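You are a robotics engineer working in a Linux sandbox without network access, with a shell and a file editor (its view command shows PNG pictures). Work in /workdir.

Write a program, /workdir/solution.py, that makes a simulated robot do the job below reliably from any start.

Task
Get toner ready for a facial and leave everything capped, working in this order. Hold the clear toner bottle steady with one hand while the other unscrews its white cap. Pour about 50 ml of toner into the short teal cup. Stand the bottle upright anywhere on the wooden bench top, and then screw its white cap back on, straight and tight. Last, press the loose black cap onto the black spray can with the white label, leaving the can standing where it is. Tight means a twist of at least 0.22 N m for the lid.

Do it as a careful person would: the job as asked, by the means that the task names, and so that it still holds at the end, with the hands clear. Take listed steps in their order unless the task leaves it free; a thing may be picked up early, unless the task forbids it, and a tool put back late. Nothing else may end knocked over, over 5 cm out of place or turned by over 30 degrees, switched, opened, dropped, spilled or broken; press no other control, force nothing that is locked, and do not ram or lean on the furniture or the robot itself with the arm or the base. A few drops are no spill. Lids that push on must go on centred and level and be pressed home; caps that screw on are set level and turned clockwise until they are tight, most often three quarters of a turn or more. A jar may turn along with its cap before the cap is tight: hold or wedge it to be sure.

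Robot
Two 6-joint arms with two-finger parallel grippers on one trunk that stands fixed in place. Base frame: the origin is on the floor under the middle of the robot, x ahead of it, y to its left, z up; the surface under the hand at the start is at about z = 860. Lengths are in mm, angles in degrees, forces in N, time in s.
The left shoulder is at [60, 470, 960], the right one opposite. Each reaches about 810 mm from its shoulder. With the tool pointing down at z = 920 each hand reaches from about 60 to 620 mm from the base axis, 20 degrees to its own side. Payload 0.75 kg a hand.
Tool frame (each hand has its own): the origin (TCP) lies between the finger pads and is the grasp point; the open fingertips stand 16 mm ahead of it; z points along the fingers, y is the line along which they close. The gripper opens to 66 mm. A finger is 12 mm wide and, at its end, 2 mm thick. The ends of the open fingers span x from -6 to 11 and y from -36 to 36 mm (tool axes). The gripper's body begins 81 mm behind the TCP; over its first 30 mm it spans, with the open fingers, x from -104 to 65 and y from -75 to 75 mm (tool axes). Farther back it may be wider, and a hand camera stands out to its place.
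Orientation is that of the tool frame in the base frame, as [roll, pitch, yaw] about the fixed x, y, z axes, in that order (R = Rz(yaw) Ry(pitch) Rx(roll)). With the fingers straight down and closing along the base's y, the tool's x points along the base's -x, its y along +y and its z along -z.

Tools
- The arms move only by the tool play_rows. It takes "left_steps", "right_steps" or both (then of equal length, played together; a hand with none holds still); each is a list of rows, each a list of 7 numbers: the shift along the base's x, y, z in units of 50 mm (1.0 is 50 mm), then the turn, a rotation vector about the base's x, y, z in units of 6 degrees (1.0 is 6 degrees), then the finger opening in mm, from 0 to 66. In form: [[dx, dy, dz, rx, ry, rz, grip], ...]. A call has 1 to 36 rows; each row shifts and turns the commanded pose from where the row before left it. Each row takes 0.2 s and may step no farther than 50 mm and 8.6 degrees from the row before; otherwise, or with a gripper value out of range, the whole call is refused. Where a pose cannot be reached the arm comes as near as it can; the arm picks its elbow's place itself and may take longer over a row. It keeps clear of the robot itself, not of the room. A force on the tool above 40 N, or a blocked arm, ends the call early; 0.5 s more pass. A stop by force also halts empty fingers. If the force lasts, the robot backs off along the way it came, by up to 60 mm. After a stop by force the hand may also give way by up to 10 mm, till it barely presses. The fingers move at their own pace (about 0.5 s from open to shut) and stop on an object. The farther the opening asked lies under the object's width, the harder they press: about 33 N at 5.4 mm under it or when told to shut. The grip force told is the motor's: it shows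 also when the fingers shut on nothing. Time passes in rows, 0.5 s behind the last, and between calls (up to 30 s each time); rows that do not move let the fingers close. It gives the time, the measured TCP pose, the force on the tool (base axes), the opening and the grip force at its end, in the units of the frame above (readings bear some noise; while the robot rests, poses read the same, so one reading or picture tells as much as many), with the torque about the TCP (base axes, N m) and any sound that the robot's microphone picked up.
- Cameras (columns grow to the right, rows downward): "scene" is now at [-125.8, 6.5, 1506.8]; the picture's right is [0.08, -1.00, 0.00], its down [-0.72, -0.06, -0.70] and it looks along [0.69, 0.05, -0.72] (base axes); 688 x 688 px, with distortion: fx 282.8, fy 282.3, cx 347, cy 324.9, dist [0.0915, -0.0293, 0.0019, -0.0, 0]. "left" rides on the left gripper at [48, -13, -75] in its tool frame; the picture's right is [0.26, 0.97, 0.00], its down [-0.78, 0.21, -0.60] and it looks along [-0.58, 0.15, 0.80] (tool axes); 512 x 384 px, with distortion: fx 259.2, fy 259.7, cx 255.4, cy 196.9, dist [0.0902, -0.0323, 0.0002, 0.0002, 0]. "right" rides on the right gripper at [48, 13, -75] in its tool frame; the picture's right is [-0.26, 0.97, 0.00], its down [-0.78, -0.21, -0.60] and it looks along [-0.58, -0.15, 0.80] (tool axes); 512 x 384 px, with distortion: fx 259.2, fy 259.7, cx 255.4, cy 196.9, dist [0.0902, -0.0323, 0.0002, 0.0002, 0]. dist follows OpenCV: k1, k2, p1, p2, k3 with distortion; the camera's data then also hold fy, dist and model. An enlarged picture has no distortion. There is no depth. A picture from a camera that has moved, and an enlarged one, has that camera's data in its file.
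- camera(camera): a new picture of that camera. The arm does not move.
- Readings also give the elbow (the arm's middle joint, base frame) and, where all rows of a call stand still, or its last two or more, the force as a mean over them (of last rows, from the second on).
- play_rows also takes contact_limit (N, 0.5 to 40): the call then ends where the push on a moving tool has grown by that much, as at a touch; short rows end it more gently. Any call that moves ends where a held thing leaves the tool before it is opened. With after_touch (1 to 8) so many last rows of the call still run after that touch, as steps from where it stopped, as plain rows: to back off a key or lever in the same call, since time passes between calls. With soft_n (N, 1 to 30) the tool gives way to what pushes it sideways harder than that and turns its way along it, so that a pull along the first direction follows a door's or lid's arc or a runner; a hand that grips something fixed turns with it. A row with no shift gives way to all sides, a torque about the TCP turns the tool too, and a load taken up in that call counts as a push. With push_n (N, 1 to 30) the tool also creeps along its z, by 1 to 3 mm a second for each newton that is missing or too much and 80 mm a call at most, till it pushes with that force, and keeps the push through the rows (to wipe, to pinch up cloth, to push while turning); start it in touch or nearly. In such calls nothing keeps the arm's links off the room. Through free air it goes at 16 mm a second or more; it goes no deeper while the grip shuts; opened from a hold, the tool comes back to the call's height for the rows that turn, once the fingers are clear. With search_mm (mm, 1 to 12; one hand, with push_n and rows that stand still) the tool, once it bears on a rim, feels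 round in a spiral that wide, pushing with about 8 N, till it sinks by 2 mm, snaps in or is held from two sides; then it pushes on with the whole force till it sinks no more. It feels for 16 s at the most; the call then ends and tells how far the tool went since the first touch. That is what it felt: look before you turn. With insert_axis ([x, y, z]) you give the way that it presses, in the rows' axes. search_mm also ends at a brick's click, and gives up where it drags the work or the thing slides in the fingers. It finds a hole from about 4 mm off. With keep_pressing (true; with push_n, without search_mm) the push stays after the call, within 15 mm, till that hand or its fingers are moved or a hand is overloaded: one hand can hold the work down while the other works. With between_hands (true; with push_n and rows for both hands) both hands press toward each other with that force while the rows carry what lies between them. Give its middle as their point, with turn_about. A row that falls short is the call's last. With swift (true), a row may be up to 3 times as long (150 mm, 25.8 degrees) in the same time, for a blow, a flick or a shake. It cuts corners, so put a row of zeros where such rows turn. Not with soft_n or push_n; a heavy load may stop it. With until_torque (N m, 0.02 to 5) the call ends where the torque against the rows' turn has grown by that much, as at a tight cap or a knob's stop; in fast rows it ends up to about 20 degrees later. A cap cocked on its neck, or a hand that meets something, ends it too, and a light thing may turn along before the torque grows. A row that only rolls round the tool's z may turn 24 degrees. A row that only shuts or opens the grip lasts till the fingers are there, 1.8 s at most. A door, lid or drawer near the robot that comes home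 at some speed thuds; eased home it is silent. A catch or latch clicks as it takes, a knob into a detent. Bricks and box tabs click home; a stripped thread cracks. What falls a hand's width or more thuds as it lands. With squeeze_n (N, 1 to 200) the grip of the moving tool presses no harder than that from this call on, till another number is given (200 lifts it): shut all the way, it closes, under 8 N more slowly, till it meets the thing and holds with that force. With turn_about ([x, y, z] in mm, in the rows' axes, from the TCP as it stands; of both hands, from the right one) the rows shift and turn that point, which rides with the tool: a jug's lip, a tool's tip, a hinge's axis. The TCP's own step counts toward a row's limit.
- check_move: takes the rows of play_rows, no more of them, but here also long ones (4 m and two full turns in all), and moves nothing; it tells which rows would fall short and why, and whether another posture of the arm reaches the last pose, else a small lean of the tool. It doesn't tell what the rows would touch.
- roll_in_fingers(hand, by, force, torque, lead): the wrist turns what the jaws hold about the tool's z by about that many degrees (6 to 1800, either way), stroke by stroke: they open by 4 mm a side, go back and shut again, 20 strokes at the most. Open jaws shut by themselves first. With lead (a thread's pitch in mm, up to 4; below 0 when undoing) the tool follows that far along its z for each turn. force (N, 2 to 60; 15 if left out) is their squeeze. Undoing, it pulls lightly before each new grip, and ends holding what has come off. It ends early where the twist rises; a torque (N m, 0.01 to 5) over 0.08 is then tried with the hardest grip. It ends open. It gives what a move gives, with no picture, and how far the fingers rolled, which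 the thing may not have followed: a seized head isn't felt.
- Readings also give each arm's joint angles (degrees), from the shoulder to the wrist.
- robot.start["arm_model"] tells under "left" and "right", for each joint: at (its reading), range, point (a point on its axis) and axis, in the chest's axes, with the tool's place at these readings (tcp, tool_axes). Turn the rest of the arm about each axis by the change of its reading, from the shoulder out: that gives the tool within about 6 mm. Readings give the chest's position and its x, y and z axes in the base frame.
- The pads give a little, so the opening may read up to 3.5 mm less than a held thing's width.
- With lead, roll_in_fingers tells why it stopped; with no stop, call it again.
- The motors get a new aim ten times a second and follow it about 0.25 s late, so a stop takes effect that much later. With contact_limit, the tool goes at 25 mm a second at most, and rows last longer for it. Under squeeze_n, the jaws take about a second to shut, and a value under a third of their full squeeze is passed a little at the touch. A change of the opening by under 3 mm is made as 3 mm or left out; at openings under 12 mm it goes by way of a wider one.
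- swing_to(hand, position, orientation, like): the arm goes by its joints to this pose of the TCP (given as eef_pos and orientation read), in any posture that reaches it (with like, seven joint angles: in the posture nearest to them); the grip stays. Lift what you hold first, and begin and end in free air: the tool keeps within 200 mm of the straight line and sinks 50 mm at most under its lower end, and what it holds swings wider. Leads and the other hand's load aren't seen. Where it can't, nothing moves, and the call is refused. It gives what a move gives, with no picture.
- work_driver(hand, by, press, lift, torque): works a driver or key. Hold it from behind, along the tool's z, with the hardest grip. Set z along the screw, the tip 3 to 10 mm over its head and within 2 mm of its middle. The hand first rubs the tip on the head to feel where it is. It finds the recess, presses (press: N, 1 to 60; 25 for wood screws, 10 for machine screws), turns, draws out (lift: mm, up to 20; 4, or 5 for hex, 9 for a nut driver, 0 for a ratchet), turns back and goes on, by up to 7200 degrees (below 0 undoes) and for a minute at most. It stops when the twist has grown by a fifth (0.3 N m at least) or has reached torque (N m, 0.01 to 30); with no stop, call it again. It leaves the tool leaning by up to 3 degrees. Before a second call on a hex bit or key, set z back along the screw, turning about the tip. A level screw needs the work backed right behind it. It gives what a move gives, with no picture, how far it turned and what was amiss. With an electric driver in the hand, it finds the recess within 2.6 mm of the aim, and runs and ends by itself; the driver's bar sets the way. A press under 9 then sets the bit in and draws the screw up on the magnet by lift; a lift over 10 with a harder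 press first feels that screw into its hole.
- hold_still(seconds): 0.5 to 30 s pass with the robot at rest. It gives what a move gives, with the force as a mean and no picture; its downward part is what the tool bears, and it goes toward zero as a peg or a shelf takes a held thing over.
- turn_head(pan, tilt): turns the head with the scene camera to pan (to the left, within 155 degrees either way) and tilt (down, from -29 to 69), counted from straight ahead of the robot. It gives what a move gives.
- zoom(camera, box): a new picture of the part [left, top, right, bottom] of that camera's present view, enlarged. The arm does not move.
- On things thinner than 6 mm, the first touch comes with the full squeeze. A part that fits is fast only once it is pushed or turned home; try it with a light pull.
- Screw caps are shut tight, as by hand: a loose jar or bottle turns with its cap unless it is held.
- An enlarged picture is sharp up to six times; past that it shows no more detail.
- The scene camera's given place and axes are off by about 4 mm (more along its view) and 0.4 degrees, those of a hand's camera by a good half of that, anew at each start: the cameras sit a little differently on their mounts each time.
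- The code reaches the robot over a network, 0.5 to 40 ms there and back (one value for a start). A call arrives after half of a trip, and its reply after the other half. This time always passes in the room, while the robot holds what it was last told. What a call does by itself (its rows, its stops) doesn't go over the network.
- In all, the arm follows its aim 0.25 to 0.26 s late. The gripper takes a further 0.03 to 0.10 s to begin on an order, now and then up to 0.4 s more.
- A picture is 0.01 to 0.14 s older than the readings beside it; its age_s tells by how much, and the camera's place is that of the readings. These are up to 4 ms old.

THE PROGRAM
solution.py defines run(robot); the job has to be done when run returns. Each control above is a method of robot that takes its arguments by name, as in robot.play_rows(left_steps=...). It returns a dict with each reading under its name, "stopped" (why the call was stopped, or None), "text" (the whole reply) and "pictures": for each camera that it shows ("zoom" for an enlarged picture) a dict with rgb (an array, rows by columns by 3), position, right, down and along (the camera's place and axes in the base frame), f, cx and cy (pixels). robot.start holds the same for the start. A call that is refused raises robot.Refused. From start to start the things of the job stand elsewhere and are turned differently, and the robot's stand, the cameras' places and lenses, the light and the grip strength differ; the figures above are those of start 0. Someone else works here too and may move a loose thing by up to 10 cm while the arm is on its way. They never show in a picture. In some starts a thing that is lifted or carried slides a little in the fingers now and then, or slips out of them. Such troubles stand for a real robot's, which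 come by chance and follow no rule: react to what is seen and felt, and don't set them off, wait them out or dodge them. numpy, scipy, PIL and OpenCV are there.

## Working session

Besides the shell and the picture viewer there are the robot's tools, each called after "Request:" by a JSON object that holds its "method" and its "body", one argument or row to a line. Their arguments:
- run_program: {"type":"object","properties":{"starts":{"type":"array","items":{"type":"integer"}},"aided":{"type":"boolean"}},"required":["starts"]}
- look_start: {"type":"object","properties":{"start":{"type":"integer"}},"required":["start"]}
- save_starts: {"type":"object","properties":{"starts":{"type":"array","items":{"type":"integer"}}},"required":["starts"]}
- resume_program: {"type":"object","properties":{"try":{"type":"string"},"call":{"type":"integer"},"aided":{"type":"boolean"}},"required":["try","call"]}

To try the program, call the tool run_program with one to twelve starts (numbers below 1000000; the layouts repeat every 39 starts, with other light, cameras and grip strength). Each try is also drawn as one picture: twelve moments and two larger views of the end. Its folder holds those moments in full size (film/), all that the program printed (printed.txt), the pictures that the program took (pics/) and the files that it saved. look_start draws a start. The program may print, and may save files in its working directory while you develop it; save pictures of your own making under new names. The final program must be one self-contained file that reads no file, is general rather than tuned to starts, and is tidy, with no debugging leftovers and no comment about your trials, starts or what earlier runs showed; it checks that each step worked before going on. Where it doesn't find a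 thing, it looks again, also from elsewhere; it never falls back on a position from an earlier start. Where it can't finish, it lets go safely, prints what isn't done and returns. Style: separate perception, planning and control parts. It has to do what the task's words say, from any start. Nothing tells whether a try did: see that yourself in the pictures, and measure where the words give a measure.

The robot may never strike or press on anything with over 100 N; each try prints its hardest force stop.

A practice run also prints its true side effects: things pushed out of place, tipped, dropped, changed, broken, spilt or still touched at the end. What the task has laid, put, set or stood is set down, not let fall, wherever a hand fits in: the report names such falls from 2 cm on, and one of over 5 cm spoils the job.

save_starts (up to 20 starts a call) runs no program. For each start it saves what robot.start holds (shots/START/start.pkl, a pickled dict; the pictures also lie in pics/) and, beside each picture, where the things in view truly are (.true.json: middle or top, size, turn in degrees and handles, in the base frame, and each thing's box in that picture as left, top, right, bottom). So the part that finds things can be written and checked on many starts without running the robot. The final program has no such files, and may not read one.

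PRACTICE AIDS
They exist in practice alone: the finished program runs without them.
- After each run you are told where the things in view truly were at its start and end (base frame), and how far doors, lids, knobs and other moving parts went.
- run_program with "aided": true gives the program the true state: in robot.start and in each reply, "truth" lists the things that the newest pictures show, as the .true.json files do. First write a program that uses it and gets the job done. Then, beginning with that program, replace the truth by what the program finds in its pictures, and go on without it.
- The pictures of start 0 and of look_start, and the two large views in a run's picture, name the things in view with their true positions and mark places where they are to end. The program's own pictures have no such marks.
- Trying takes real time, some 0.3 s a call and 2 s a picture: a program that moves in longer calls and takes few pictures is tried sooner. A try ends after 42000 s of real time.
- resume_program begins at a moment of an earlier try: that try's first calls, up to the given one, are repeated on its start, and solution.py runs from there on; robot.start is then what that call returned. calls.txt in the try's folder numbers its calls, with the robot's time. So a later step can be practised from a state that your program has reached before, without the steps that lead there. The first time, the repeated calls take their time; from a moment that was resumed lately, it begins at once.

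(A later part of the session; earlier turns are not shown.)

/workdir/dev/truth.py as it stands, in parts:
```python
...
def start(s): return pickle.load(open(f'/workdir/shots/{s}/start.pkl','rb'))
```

```bash
cd /workdir/runs/003_start0; ls . pics film; cat calls.txt; cut -c1-600 printed.txt | head -80
```

```text
.:
calls.txt
film
film.png
pics
printed.txt
solution.py

film:
00_0s.png
01_0s.png
02_3s.png
03_3s.png
04_3s.png
05_9s.png
06_9s.png
07_9s.png
08_9s.png
09_9s.png
10_9s.png
11_9s.png

pics:
000_left.json
000_left.png
000_right.json
000_right.png
000_scene.json
000_scene.png
002_scene.json
002_scene.png
003_zoom.json
003_zoom.png
004_zoom.json
004_zoom.png
005_zoom.json
005_zoom.png
006_zoom.json
006_zoom.png
013_scene.json
013_scene.png
014_zoom.json
014_zoom.png
1 2.5 s play_rows
2 2.6 s camera
3 2.6 s zoom
4 2.6 s zoom
5 2.7 s zoom
6 2.7 s zoom
7 3.7 s play_rows
8 4.6 s play_rows
9 7.2 s play_rows
10 7.2 s check_move
11 8.7 s hold_still
12 8.7 s camera
13 8.8 s zoom
/workdir/runs/003_start0 ['.link', 'solution.py', 'printed.txt', 'pics']
[{'name': 'toner bottle', 'centre': [351.0, 89.0, 929.0], 'size': [50.0, 50.0, 138.0], 'yaw': -66.0, 'tilt': 0, 'foot_top_z': [860.0, 998.0]}, {'name': 'mixing cup', 'centre': [410.0, 291.0, 895.0], 'size': [72.0, 68.0, 70.0], 'yaw': -123.0, 'tilt': 0, 'foot_top_z': [860.0, 930.0]}, {'name': 'care bench top', 'top': [660.0, 70.0, 860.0], 'size': [1780.0, 819.0], 'yaw': -90.0}, {'name': 'deodorant can', 'centre': [512.0, -11.0, 921.0], 'size': [44.0, 44.0, 122.0], 'yaw': 147.0, 'tilt': 0, 'foot_top_z': [860.0, 982.0]}, {'name': 'lid', 'centre': [351.0, 89.0, 992.0], 'size': [30.0, 30.0, 18.0], 
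t: 2.5
left_eef_pos: [208.5, 477.8, 1187.9]
left_orientation: [-179.4, -0.8, 179.7]
left_contact_force: [4.4, -0.1, -4.5]
left_torque: [0.04, -0.35, 0.06]
left_grip_width: 66.0
left_finger_force: 0.0
left_joint angles: [-3.7, -32.7, 0.0, 94.2, 0.6, 119.4, -3.7]
left_elbow: [-51.9, 463.0, 1245.1]
right_eef_pos: [283.0, -377.9, 1188.4]
right_orientation: [180.0, -0.9, -179.8]
right_contact_force: [9.8, 4.7, 8.8]
right_torque: [0.1, -0.26, -0.02]
right_grip_width: 66.0
right_finger_force: 0.0
right_joint angles: [22.2, -16.7, 0.0, 82.4, 0.4, 115.2, 22.1]
right_elbow: [33.0, -481.0, 1264.2]
left joints allow a turn about the tool's z of: [170.0, -180.0]
right joints allow a turn about the tool's z of: [150.0, -190.0]
chest position: [-0.2, 0.2, 960.0]
chest axes: [[1.0, 0.0, 0.0], [0.0, 1.0, 0.0], [0.0, 0.0, 1.0]]
head pan, tilt: [4.5, 45.9]
dict_keys(['stopped', 'text', 't', 'left_eef_pos', 'left_orientation', 'left_contact_force', 'left_torque', 'left_grip_width', 'left_finger_force', 'left_joint angles', 'left_elbow', 'right_eef_pos', 'right_orientation', 'right_contact_force', 'right_torque', 'right_grip_width', 'right_finger_force', 'right_joint angles', 'right_elbow', "left joints allow a turn about the tool's z of", "right joints allow a turn about the tool's z of", 'chest position', 'chest axes', 'head pan, tilt', 'truth', 'pictures']) dict_keys([])
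taken
dict_keys(['stopped', 'text', 'taken', 'truth', 'pictures'])
8.62 times; it has an f, cx and cy of its own
{'position': array([-125.8,    6.5, 1506.8]), 'right': array([ 0.0792, -0.9969,  0.    ]), 'down': array([-0.7161, -0.0569, -0.6957]), 'along': array([ 0.6935,  0.0551, -0.7183]), 'f': 2438.1, 'cx': 487.7, 'cy': 163.2, 'age_s': 0.05, 'rgb': (688, 688, 3)}
8.62 times; it has an f, cx and cy of its own
{'position': array([-125.8,    6.5, 1506.8]), 'right': array([ 0.0792, -0.9969,  0.    ]), 'down': array([-0.7161, -0.0569, -0.6957]), 'along': array([ 0.6935,  0.0551, -0.7183]), 'f': 2438.1, 'cx': 1051.1, 'cy': 268.0, 'age_s': 0.024, 'rgb': (688, 688, 3)}
8.60 times; it has an f, cx and cy of its own
{'position': array([-125.8,    6.5, 1506.8]), 'right': array([ 0.0792, -0.9969,  0.    ]), 'down': array([-0.7161, -0.0569, -0.6957]), 'along': array([ 0.6935,  0.0551, -0.7183]), 'f': 2432.9, 'cx': 153.2, 'cy': 479.5, 'age_s': 0.03, 'rgb': (688, 688, 3)}
8.66 times; it has an f, cx and cy of its own
{'position': array([-125.8,    6.5, 1506.8]), 'right': array([ 0.0792, -0.9969,  0.    ]), 'down': array([-0.7161, -0.0569, -0.6957]), 'along': array([ 0.6935,  0.0551, -0.7183]), 'f': 2448.4, 'cx': -417.0, 'cy': 85.5, 'age_s': 0.027, 'rgb': (688, 688, 3)}
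t: 3.7
left_eef_pos: [207.9, 479.4, 1188.1]
left_orientation: [-179.4, -0.8, 180.0]
left_contact_force: [4.2, -1.5, -0.7]
left_mean force: [4.1, -1.59, -0.99]
left_torque: [0.07, -0.15, 0.07]
left_grip_width: 66.0
left_finger_force: 0.0
left_joint angles: [-4.3, -32.8, 0.0, 94.2, 0.6, 119.5, -4.1]
left_elbow: [-52.2, 462.0, 1243.9]
right_eef_pos: [283.1, -379.0, 1188.2]
right_orientation: [180.0, -0.9, -180.0]
right_contact_force: [9.7, 5.1, 7.6]
right_mean force: [9.37, 4.85, 8.6]
right_torque: [0.1, -0.31, -0.06]
right_grip_width: 66.0
right_finger_force: 0.1
right_joint angles: [21.9, -16.7, 0.0, 82.4, 0.4, 115.2, 21.9]
right_elbow: [33.0, -481.0, 1264.2]
left joints allow a turn about the tool's z of: [170.0, -180.0]
chest position: [-0.2, 0.2, 960.0]
chest axes: [[1.0, 0.0, 0.0], [0.0, 1.0, 0.0], [0.0, 0.0, 1.0]]
head pan, tilt: [4.5, 45.9]
t: 4.6
left_eef_pos: [207.9, 479.4, 1188.2]
left_orientation: [-179.4, -0.8, 180.0]
left_contact_force: [3.9, -2.4, 0.0]
left_mean force: [4.32, -1.55, -0.26]
left_torque: [0.02, -0.16, 0.07]
left_grip_width: 66.0
left_finger_force: 0.1
left_joint angles: [-4.3, -32.8, 0.0, 94.2, 0.6, 119.5, -4.1]
left_elbow: [-52.2, 462.0, 1243.9]
right_eef_pos: [283.0, -379.1, 1188.1]
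right_orientation: [180.0, -1.0, -180.0]
right_contact_force: [9.0, 4.5, 7.9]
right_mean force: [8.42, 5.16, 7.83]
right_torque: [0.07, -0.27, -0.03]
right_grip_width: 66.0
right_finger_force: 0.1
right_joint angles: [21.9, -16.8, 0.0, 82.5, 0.4, 115.2, 21.9]
right_elbow: [33.0, -481.0, 1264.2]
left joints allow a turn about the tool's z of: [170.0, -180.0]
chest position: [-0.2, 0.2, 960.0]
chest axes: [[1.0, 0.0, 0.0], [0.0, 1.0, 0.0], [0.0, 0.0, 1.0]]
```

```bash
cd /workdir; cat > dev/mont.py <<'E'
import sys
from PIL import Image, ImageDraw
def mont(files,out,cols=3,size=None):
    ims=[Image.open(f).convert('RGB') for f in files]
    if size: ims=[im.resize((size,int(im.height*size/im.width)),Image.LANCZOS) for im in ims]
    w=max(i.width for i in ims); h=max(i.height for i in ims)
    W=Image.new('RGB',(w*min(cols,len(ims)),h*((len(ims)+cols-1)//cols)))
    for k,(im,f) in enumerate(zip(ims,files)):
        ImageDraw.Draw(im).text((3,3),'/'.join(f.split('/')[-3::2]),fill=(255,0,0)); W.paste(im,((k%cols)*w,(k//cols)*h))
    W.save(out)
if __name__=='__main__':
    mont(sys.argv[3:],'/workdir/dev/v.png',int(sys.argv[1]),int(sys.argv[2]) or None)
E
python3 dev/mont.py 3 0 runs/003_start0/pics/00[3-6]_zoom.png runs/003_start0/pics/01[34]*.png
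```

```text
(no output)
```

View /workdir/dev/v.png

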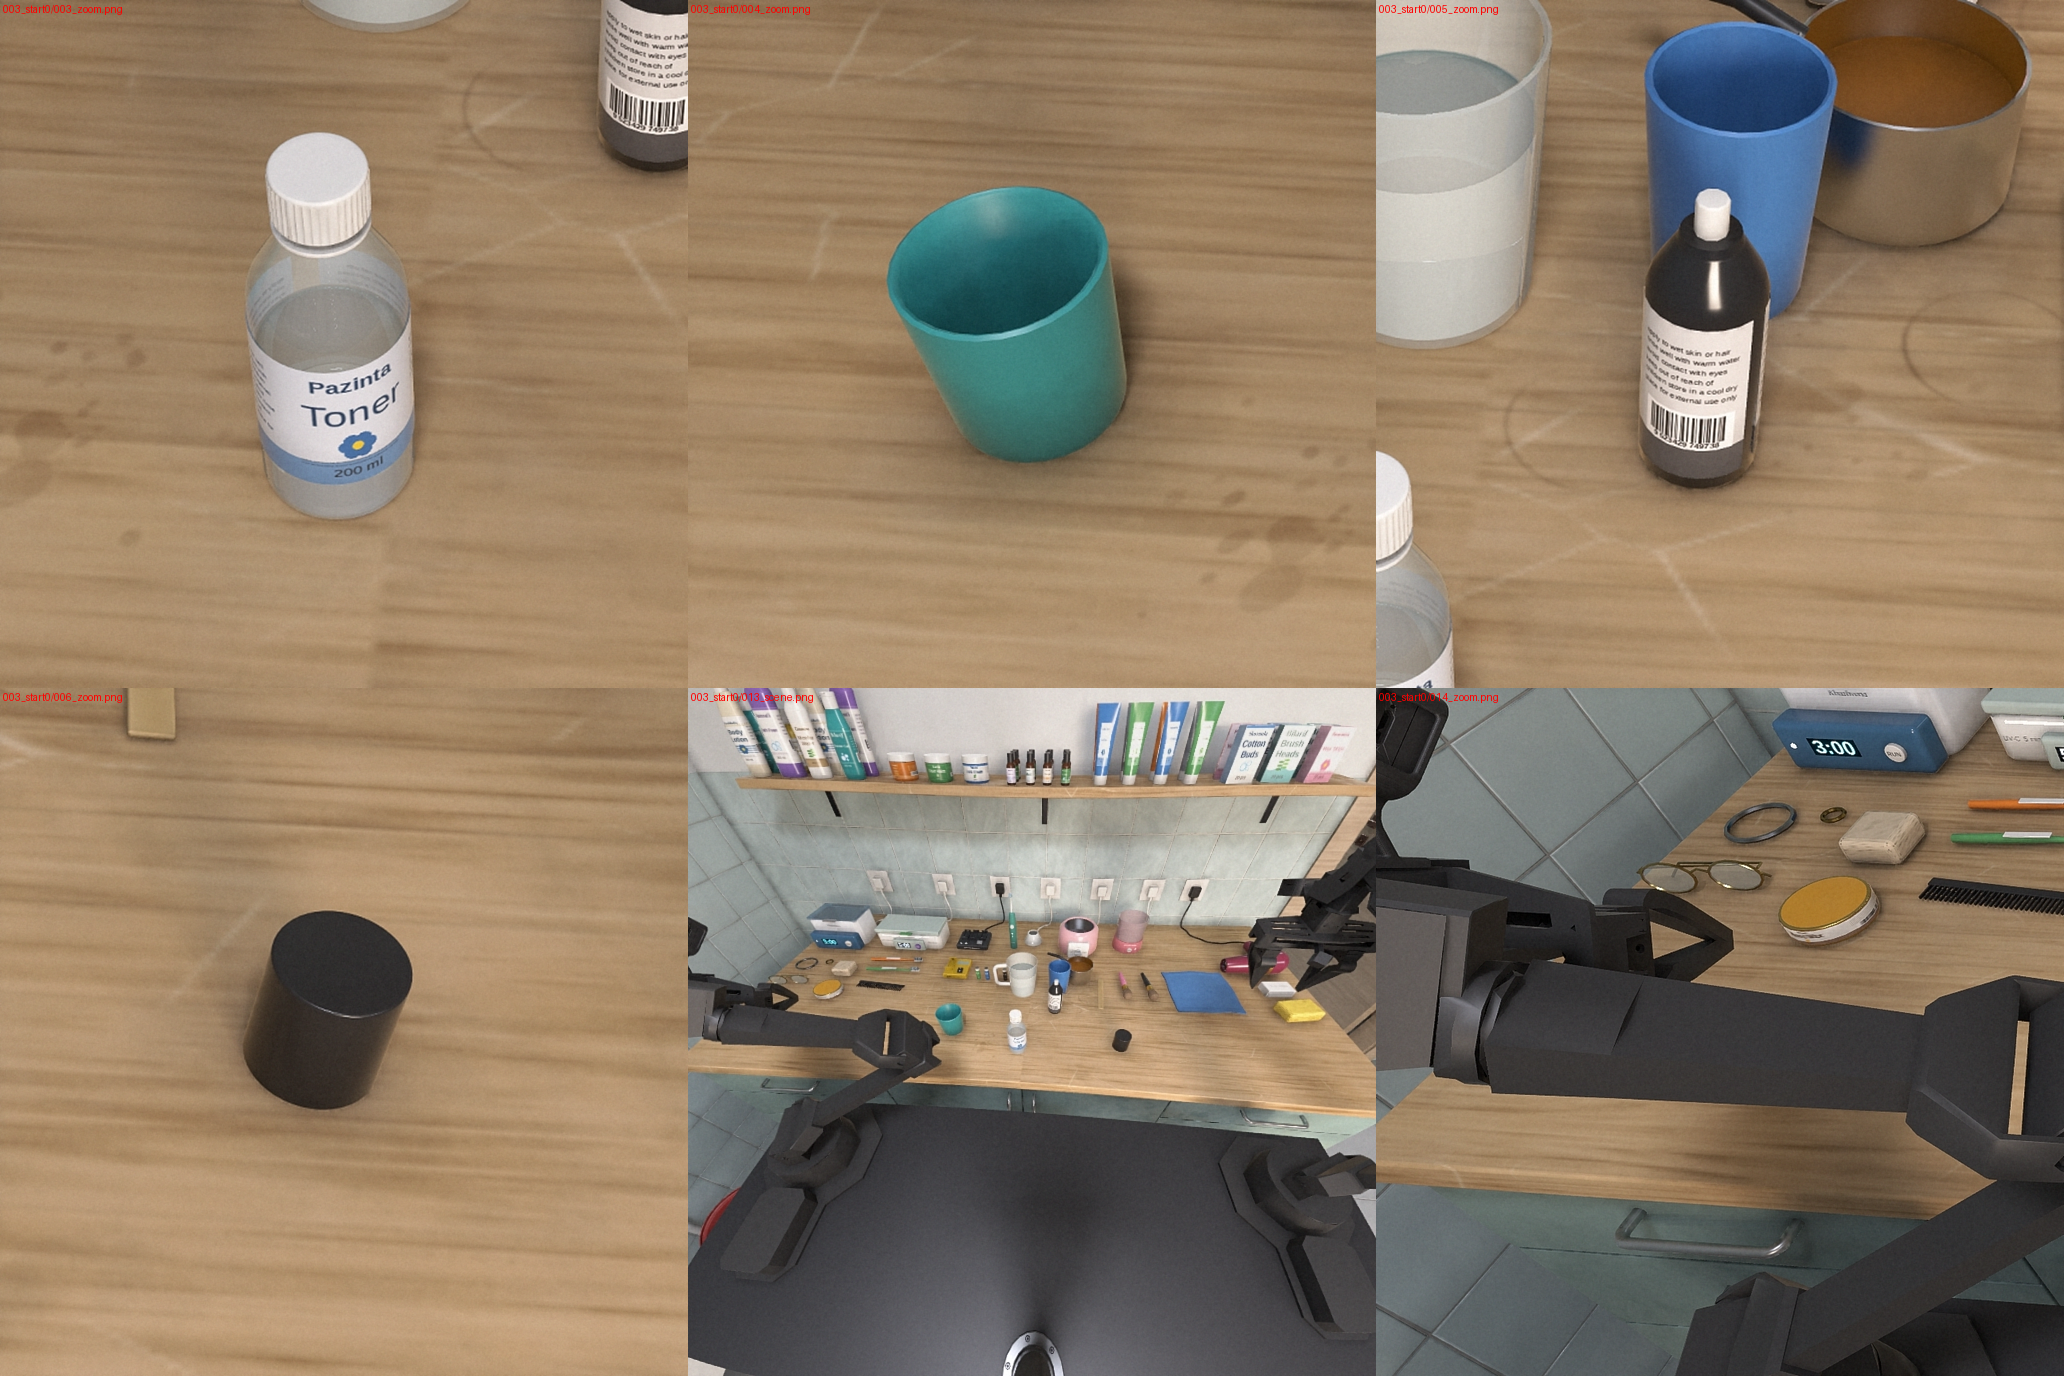

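```bash
cd /workdir/dev; cat > lib0.py <<'E'
import numpy as np, cv2, pickle, time, os, json
from scipy.spatial.transform import Rotation as Rot
UP=np.array([0,0,1.])
def unit(v): v=np.asarray(v,float); return v/np.linalg.norm(v)
def rotm(v): return cv2.Rodrigues(np.asarray(v,float))[0]
def rotv(R): return Rot.from_matrix(R).as_rotvec()
def tool_R(az,pitch,roll=0):
    a,p=np.radians([az,pitch]); z=np.array([np.cos(a)*np.cos(p),np.sin(a)*np.cos(p),-np.sin(p)]); y=np.array([-np.sin(a),np.cos(a),0])
    return np.column_stack([np.cross(y,z),y,z])@rotm([0,0,np.radians(roll)])
class Kin:
    def __init__(s,start,hand):
        m=start['arm_model'][hand]; idx=[0,1,3,4,5,6]
        C=np.array(start['chest axes']).T; o=np.array(start['chest position'])
        s.at=np.array(m['at'])[idx]; s.rng=np.array(m['range'])[idx]
        s.pt=np.array(m['point'])[idx]@C.T+o; s.ax=np.array([unit(a) for a in np.array(m['axis'])[idx]])@C.T
        s.tcp=C@np.array(m['tcp'])+o; u,_,vt=np.linalg.svd(C@np.array(m['tool_axes']).T); s.R0=u@vt
        s.shoulder=s.pt[1]
    def fk(s,q,full=False):
        R=np.eye(3); t=np.zeros(3); P=[];A=[]
        for i in range(6):
            P.append(R@s.pt[i]+t); A.append(R@s.ax[i])
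            Ri=rotm(s.ax[i]*np.radians(q[i]-s.at[i])); t=t+R@(s.pt[i]-Ri@s.pt[i]); R=R@Ri
        p=R@s.tcp+t; R=R@s.R0
        return (p,R,np.array(P),np.array(A)) if full else (p,R)
    def ik(s,p,R,q):
        q=np.array(q,float)
        for it in range(80):
            pc,Rc,P,A=s.fk(q,True); e=np.r_[p-pc,200*rotv(R@Rc.T)]
            if np.linalg.norm(e)<.2: return q
            J=np.vstack([np.cross(A,pc-P).T,200*A.T]); d=np.degrees(np.linalg.solve(J.T@J+25*np.eye(6),J.T@e))
            q=np.clip(q+d*min(1,15/np.abs(d).max()),s.rng[:,0],s.rng[:,1])
        return None
def proj(c,p):
    d=np.array(p)-c['position']; z=d@c['along']; x=d@c['right']/z; y=d@c['down']/z
    k=c.get('dist',[0]*5); r2=x*x+y*y; s=1+k[0]*r2+k[1]*r2*r2
    return c['cx']+c['f']*x*s, c['cy']+c['f']*y*s
class Bot:
    def __init__(s,robot):
        s.r=robot; s.last=robot.start; s.grip={h:robot.start[h+'_grip_width'] for h in('left','right')}
        if 'arm_model' in robot.start: st=robot.start
        else: st=pickle.load(open('/workdir/shots/0/start.pkl','rb'))
        s.kin={h:Kin(st,h) for h in('left','right')}; s.log=[]
    def pose(s,h): return np.array(s.last[h+'_eef_pos']),Rot.from_euler('xyz',s.last[h+'_orientation'],degrees=True).as_matrix()
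    def q(s,h): return np.array(s.last[h+'_joint angles'])[[0,1,3,4,5,6]]
    def took(s,r,tag=''):
        s.last=r
        extra=[l for l in r['text'].split('\n') if not l.startswith(('left_','right_','chest','head','t:')) and 'joints allow' not in l]
        if extra or r['stopped']: print('   !',tag,r['stopped'],extra)
        return r
    def show(s,h,tag=''):
        r=s.last; print(tag,'t',r['t'],h,r[h+'_eef_pos'],r[h+'_orientation'],'F',r[h+'_contact_force'],'T',r[h+'_torque'],'g',r[h+'_grip_width'],r[h+'_finger_force'],'q',s.q(h).round(1).tolist())
    def rel(s,h,d,w=(0,0,0),grip=None,mm=25,deg=6,still=0,n=None,**kw):
        if grip is not None: s.grip[h]=grip
        d=np.array(d,float); w=np.array(w,float)
        n=n or int(max(1,np.ceil(np.linalg.norm(d)/mm),np.ceil(np.linalg.norm(w)/deg)))
        rows=[[*(d/n/50),*(w/n/6),s.grip[h]]]*n+[[0,0,0,0,0,0,s.grip[h]]]*still
        for k in range(0,len(rows),36):
            r=s.took(s.r.play_rows(**{h+'_steps':[[float(x) for x in row] for row in rows[k:k+36]]},**kw))
            if r['stopped']: break
        return r
    def move(s,h,p,R=None,fix=0,**kw):
        for k in range(fix+1):
            pc,Rc=s.pose(h); R=Rc if R is None else R
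            r=s.rel(h,np.array(p)-pc,np.degrees(rotv(R@Rc.T)),**kw)
        return r
    def swing(s,h,p,R,seed):
        q=s.kin[h].ik(np.array(p,float),R,seed); assert q is not None
        return s.took(s.r.swing_to(hand=h,position=[float(x) for x in p],orientation=Rot.from_matrix(R).as_euler('xyz',degrees=True).tolist(),like=np.insert(q,2,0).tolist()))
    def snap(s,cam,tag=''):
        r=s.r.camera(camera=cam); c=r['pictures'][cam]; s.keep(tag,cam,c,r); return c
    def keep(s,tag,cam,c,r):
        s.log.append(dict(tag=tag,cam=cam,pic=c,truth=r.get('truth'),read={k:v for k,v in s.last.items() if k not in('pictures','truth','arm_model')}))
    def zoom(s,cam,c,p,half,tag=''):
        u,v=proj(c,p); H,W=c['rgb'].shape[:2]; hw=half; hh=half*H/W
        u=np.clip(u,hw,W-hw); v=np.clip(v,hh,H-hh)
        r=s.r.zoom(camera=cam,box=[float(x) for x in (u-hw,v-hh,u+hw,v+hh)]); z=r['pictures']['zoom']; s.keep(tag,cam+'_zoom',z,r); return z
    def save(s): pickle.dump(s.log,open('log.pkl','wb'))
    def truth(s,names=('toner bottle','lid')):
        r=s.r.camera(camera='scene')
        for t in r['truth']:
            if t['name'] in names: print('      truth',{k:v for k,v in t.items() if k not in('size',)})
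        return {t['name']:t for t in r['truth']}
E
cat > e1.py <<'E'
def run(robot):
    b=Bot(robot)
    b.rel('right',[0,-250,30])
    b.rel('left',[30,200,30])
    T=b.truth(); B=np.array(T['toner bottle']['centre'])
    sc=b.snap('scene')
    for p in [(330,-60),(330,160),(480,-60),(480,160),(330,330),(480,330),(330,-230),(480,-230)]:
        b.zoom('scene',sc,[*p,860],70,'map')
    d=B[:2]-b.kin['left'].shoulder[:2]; az=np.degrees(np.arctan2(d[1],d[0]))-15
    R=tool_R(az,12); G=np.array([B[0],B[1],935]); h=unit([R[0,2],R[1,2],0])
    b.swing('left',G-100*h+[0,0,120],R,[50,0,130,0,-40,0]); b.show('left','swing')
    b.move('left',G-100*h+[0,0,60],R,fix=1); b.show('left'); c=b.snap('left','pre')
    b.zoom('scene',sc,b.pose('left')[0]-60*h,90,'hand')
    b.move('left',G-60*h,R,fix=1); b.show('left'); c=b.snap('left','pre2'); b.zoom('left',c,B,130,'pre2')
    b.zoom('scene',sc,b.pose('left')[0]-60*h,90,'hand')
    print(G-60*h, Rot.from_matrix(R).as_euler('xyz',degrees=True))
    b.move('left',G-30*h,R,fix=1); b.show('left'); c=b.snap('left','pre3')
    b.zoom('scene',sc,B,57,'pre3')
    b.truth()
    b.save()
E
cat lib0.py e1.py > ../solution.py
```

```text
(no output)
```

Request:
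{"method": "run_program", "body": {
  "starts": [0],
  "aided": true
}}

```text
start 0: the program ran to its end; ended at 15 s after 27 calls; force stops 0; side effects: toner bottle is still touched; picture: runs/004_start0/film.png
truly, at the start (base frame, mm): toner bottle middle [351.0, 89.0, 929.0], turned -66.0 degrees; mixing cup middle [410.0, 291.0, 895.0], turned -123.0 degrees; care bench top top [660.0, 70.0, 860.0], turned -90.0 degrees; deodorant can middle [512.0, -11.0, 921.0], turned 147.0 degrees; lid middle [351.0, 89.0, 992.0], turned -66.0 degrees; deodorant can cap middle [380.0, -200.0, 884.0], turned -90.0 degrees; measuring jug middle [596.0, 123.0, 920.0], turned -80.0 degrees; rinsing beaker middle [610.0, -20.0, 910.0], turned -90.0 degrees; battery middle [650.0, 169.0, 885.0], turned -90.0 degrees; battery middle [650.0, 201.0, 885.0], turned -90.0 degrees; wax spatula middle [600.0, -165.0, 861.0], turned -94.0 degrees; battery middle [650.0, 233.0, 885.0], turned -90.0 degrees; battery middle [650.0, 265.0, 885.0], turned -90.0 degrees
truly, at the end (base frame, mm): toner bottle middle [355.0, 87.0, 930.0], turned -65.0 degrees; mixing cup middle [410.0, 291.0, 895.0], turned -123.0 degrees; deodorant can middle [512.0, -11.0, 921.0], turned 147.0 degrees; lid middle [358.0, 85.0, 993.0], turned -65.0 degrees; measuring jug middle [596.0, 123.0, 920.0], turned -80.0 degrees; rinsing beaker middle [610.0, -20.0, 910.0], turned -90.0 degrees; battery middle [650.0, 169.0, 885.0], turned -90.0 degrees; battery middle [650.0, 201.0, 885.0], turned -90.0 degrees; deodorant can cap middle [380.0, -200.0, 884.0], turned -90.0 degrees; battery middle [650.0, 233.0, 885.0], turned -90.0 degrees; battery middle [650.0, 265.0, 885.0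], turned -90.0 degrees; battery tester switch middle [662.0, 332.0, 884.0], turned to -7.0 degrees (shut -7.0, open 7.0); wax spatula middle [600.0, -165.0, 861.0], turned -94.0 degrees; wax pot middle [692.0, -56.0, 898.0], turned -110.0 degrees; battery tester middle [690.0, 350.0, 876.0], turned -90.0 degrees
truly, parts that move: battery tester switch turns from -7 (shut) to 7 (open) degrees: -7 at the start, -7 to -7 on the way, -7 at the end; battery tester bay spring contact slides from 0 (shut) to 3 (open) mm: -0 at the start, -0 to -0 on the way, -0 at the end
      truth {'name': 'toner bottle', 'centre': [351.0, 89.0, 929.0], 'yaw': -66.0, 'tilt': 0, 'foot_top_z': [860.0, 998.0]}
      truth {'name': 'lid', 'centre': [351.0, 89.0, 992.0], 'yaw': -66.0, 'tilt': 0, 'foot_top_z': [983.0, 1001.0]}
swing t 9.1 left [315.2, 180.0, 1046.1] [-177.4, 76.7, 115.1] F [8.8, -8.1, 0.1] T [0.26, 0.01, 0.3] g 66.0 0.1 q [31.3, -17.6, 142.6, -65.6, -39.2, 50.6]
 t 10.9 left [311.6, 181.9, 994.5] [-179.6, 78.2, 112.6] F [0.3, 0.5, 8.4] T [0.39, 0.09, 0.11] g 66.0 0.1 q [31.1, -8.4, 148.5, -51.3, -48.6, 30.9]
 t 12.8 left [328.8, 144.4, 934.0] [-179.7, 78.1, 112.7] F [-6.2, 6.6, 7.3] T [0.43, 0.12, 0.02] g 66.0 0.0 q [36.7, 10.1, 143.9, -37.1, -56.4, 15.7]
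[328.16649003 144.4854109  935.        ] [180.          78.         112.36828169]
 t 14.6 left [340.2, 115.4, 934.5] [179.8, 78.0, 112.4] F [-4.5, 5.7, 4.3] T [-0.23, -0.11, -0.2] g 66.0 0.1 q [40.3, 12.9, 138.4, -33.9, -53.0, 15.8]
      truth {'name': 'toner bottle', 'centre': [355.0, 87.0, 930.0], 'yaw': -65.0, 'tilt': 3, 'foot_top_z': [859.0, 1001.0]}
      truth {'name': 'lid', 'centre': [358.0, 85.0, 993.0], 'yaw': -65.0, 'tilt': 3, 'foot_top_z': [983.0, 1004.0]}
```

```bash
cd /workdir; cat > dev/lg.py <<'E'
import sys,pickle,glob
from PIL import Image, ImageDraw
def load(run): return pickle.load(open(glob.glob(f'/workdir/runs/{int(run):03d}_*/log.pkl')[0],'rb'))
def montage(ims,labels,cols,size=None,out='/workdir/dev/v.png'):
    ims=[Image.fromarray(i) for i in ims]
    if size: ims=[im.resize((size,int(im.height*size/im.width)),Image.LANCZOS) for im in ims]
    w=max(i.width for i in ims); rows=[ims[k:k+cols] for k in range(0,len(ims),cols)]
    W=Image.new('RGB',(w*min(cols,len(ims)),sum(max(i.height for i in r) for r in rows))); y=0;k=0
    for r in rows:
        for j,im in enumerate(r):
            ImageDraw.Draw(im).text((3,3),str(labels[k]),fill=(255,0,0)); W.paste(im,(j*w,y)); k+=1
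        y+=max(i.height for i in r)
    W.save(out)
if __name__=='__main__':
    L=load(sys.argv[1])
    if len(sys.argv)==2:
        print([(i,e['cam'],e['tag']) for i,e in enumerate(L)])
    else:
        idx=[int(x) for x in sys.argv[4:]]
        montage([L[i]['pic']['rgb'] for i in idx],[f"{i} {L[i]['tag']}" for i in idx],int(sys.argv[2]),int(sys.argv[3]) or None)
E
python3 dev/lg.py 4; python3 dev/lg.py 4 3 560 9 11 12 10 13 15
```

```text
[(0, 'scene', ''), (1, 'scene_zoom', 'map'), (2, 'scene_zoom', 'map'), (3, 'scene_zoom', 'map'), (4, 'scene_zoom', 'map'), (5, 'scene_zoom', 'map'), (6, 'scene_zoom', 'map'), (7, 'scene_zoom', 'map'), (8, 'scene_zoom', 'map'), (9, 'left', 'pre'), (10, 'scene_zoom', 'hand'), (11, 'left', 'pre2'), (12, 'left_zoom', 'pre2'), (13, 'scene_zoom', 'hand'), (14, 'left', 'pre3'), (15, 'scene_zoom', 'pre3')]
```

View /workdir/dev/v.png

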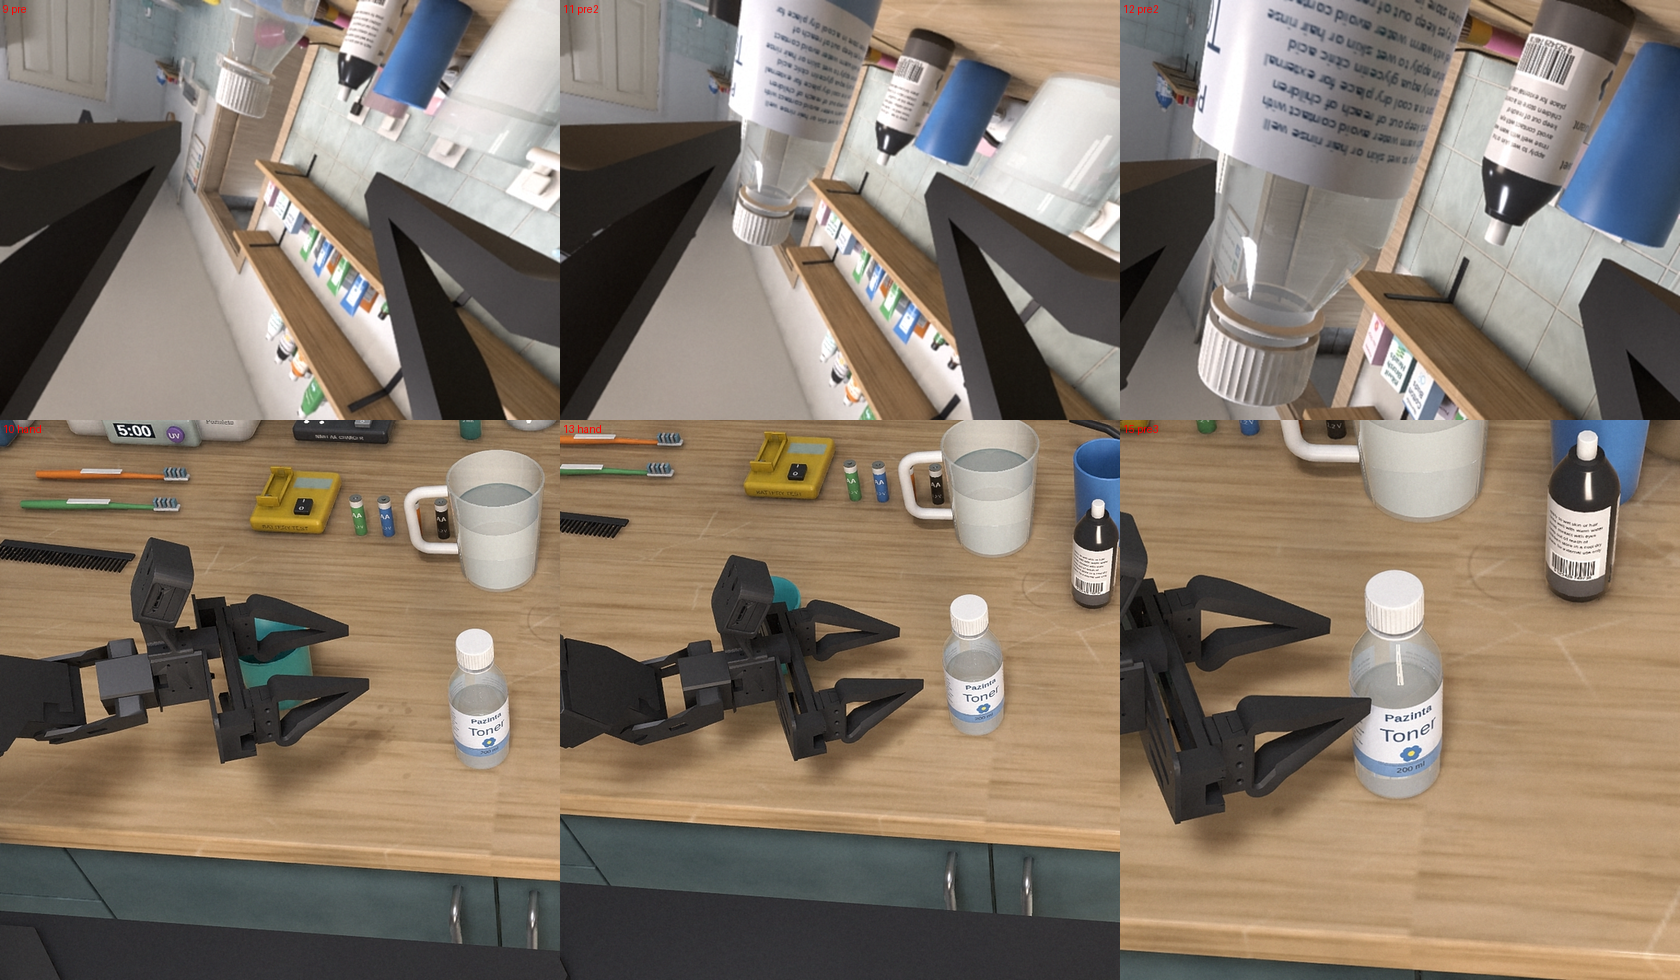

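```bash
cd /workdir/dev; cat > t1.py <<'E'
from lib0 import *
from lg import *
L=load(4); ims=[]
for i in (10,13,15):
    e=L[i]; r=e['read']; p=np.array(r['left_eef_pos']); R=Rot.from_euler('xyz',r['left_orientation'],degrees=True).as_matrix()
    im=e['pic']['rgb'].copy()
    for pt in [(0,33,16),(0,-33,16),(0,0,0),(0,0,-81),(0,75,-81),(0,-75,-81),(48,-13,-75),(0,0,-200)]:
        u,v=proj(e['pic'],p+R@np.array(pt)); cv2.circle(im,(int(u),int(v)),3,(255,0,0),-1)
    ims.append(im)
z=load(4)[15]['pic']['rgb'][170:480,260:420]; ims.append(cv2.resize(z,None,fx=2.2,fy=2.2,interpolation=cv2.INTER_CUBIC))
montage(ims[1:],range(4),3)
E
python3 t1.py
```

```text
(no output)
```

View /workdir/dev/v.png

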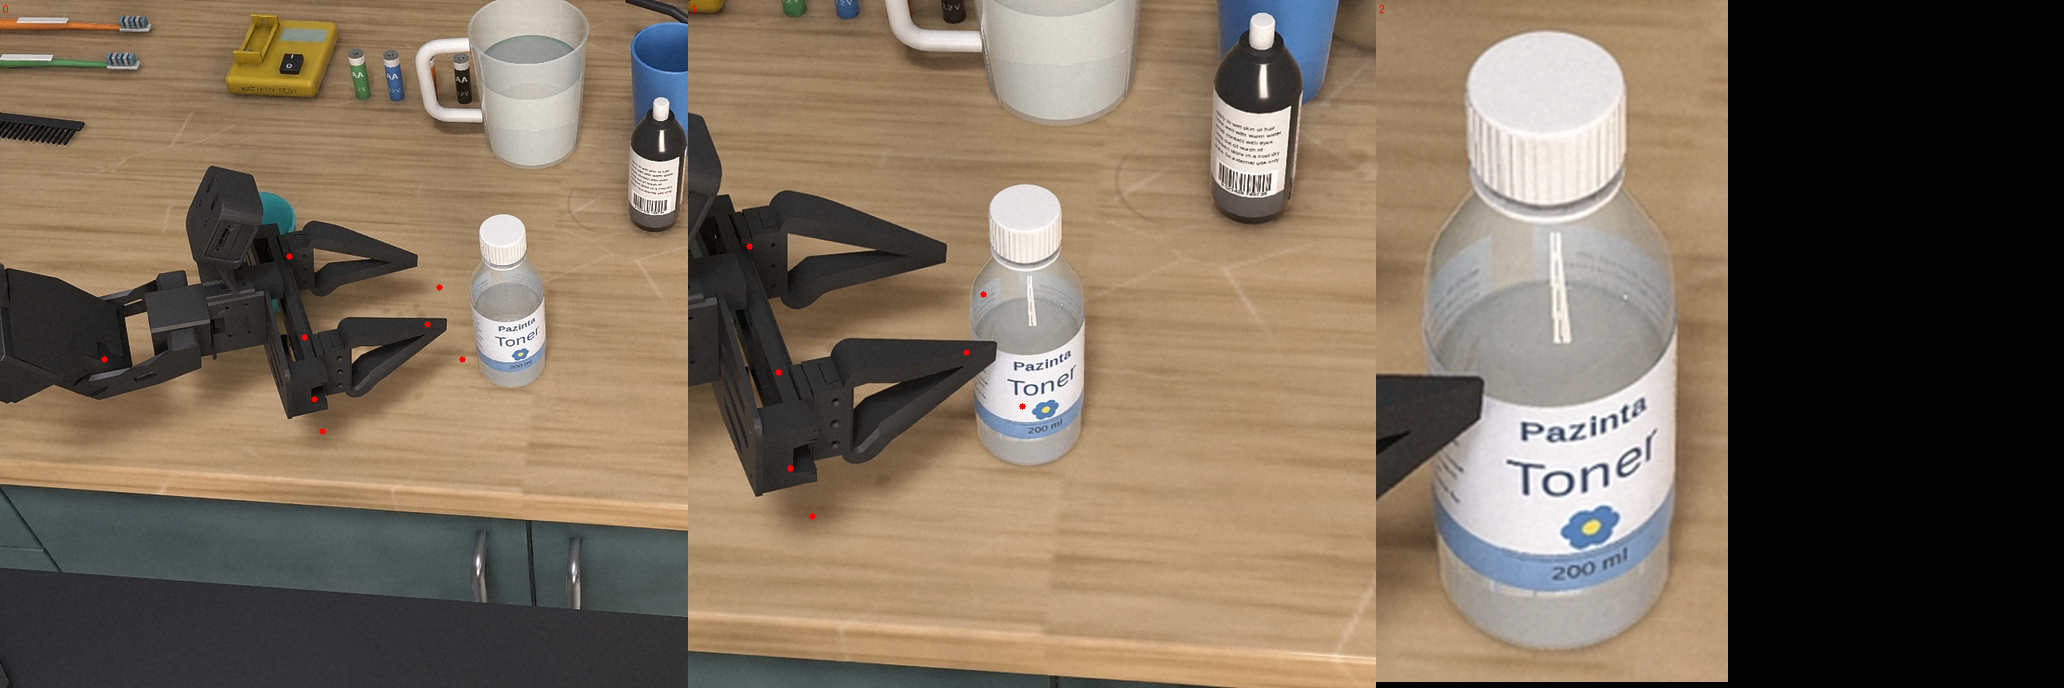

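```bash
cd /workdir/dev; cat > e2.py <<'E'
def run(robot):
    b=Bot(robot)
    b.move('right',[300,-470,1170]); b.move('left',[300,470,1170])
    sc=b.snap('scene')
    for x in (320,560):
        for y in (-330,-100,130,360,560):
            b.zoom('scene',sc,[x,y,860],75,'map')
    rng=np.random.default_rng(1)
    for h,sg in(('left',1),('right',-1)):
        k=b.kin[h]; n=0
        while n<22:
            p=np.array([rng.uniform(230,480),sg*rng.uniform(-120,420),rng.uniform(1080,1130)])
            d=p[:2]-k.shoulder[:2]; az=np.degrees(np.arctan2(d[1],d[0]))+rng.uniform(-35,35)
            pitch=rng.choice([90,90,70,45,20,10]); roll=rng.uniform(-100,100) if pitch>50 else rng.choice([-1,1])*rng.uniform(70,150)
            if pitch<30: p[2]+=40
            R=tool_R(az,pitch,roll)
            q=k.ik(p,R,[45,0,100,0,60 if pitch>40 else -30,0])
            if q is None or abs(q[3])>100: continue
            cam=p+R@np.array([48,-13*sg,-75]); al=R@np.array([-.58,.15*sg,.8])
            if al[2]>-.4: continue
            hit=cam+al*(860-cam[2])/al[2]
            if not(290<hit[0]<600 and -350<hit[1]<550): continue
            try: b.swing(h,p,R,q)
            except robot.Refused as e: print('refused',str(e)[:100]); continue
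            b.rel(h,[0,0,0],still=2)
            b.show(h,f'{n}'); b.snap(h,'cal'); b.zoom('scene',sc,b.pose(h)[0]-50*R[:,2],100,'hand'); n+=1
        b.swing(h,[300,470*sg,1170],tool_R(0,90),[0,0,80,0,100,0])
    b.save()
E
cat lib0.py e2.py > ../solution.py
```

```text
(no output)
```

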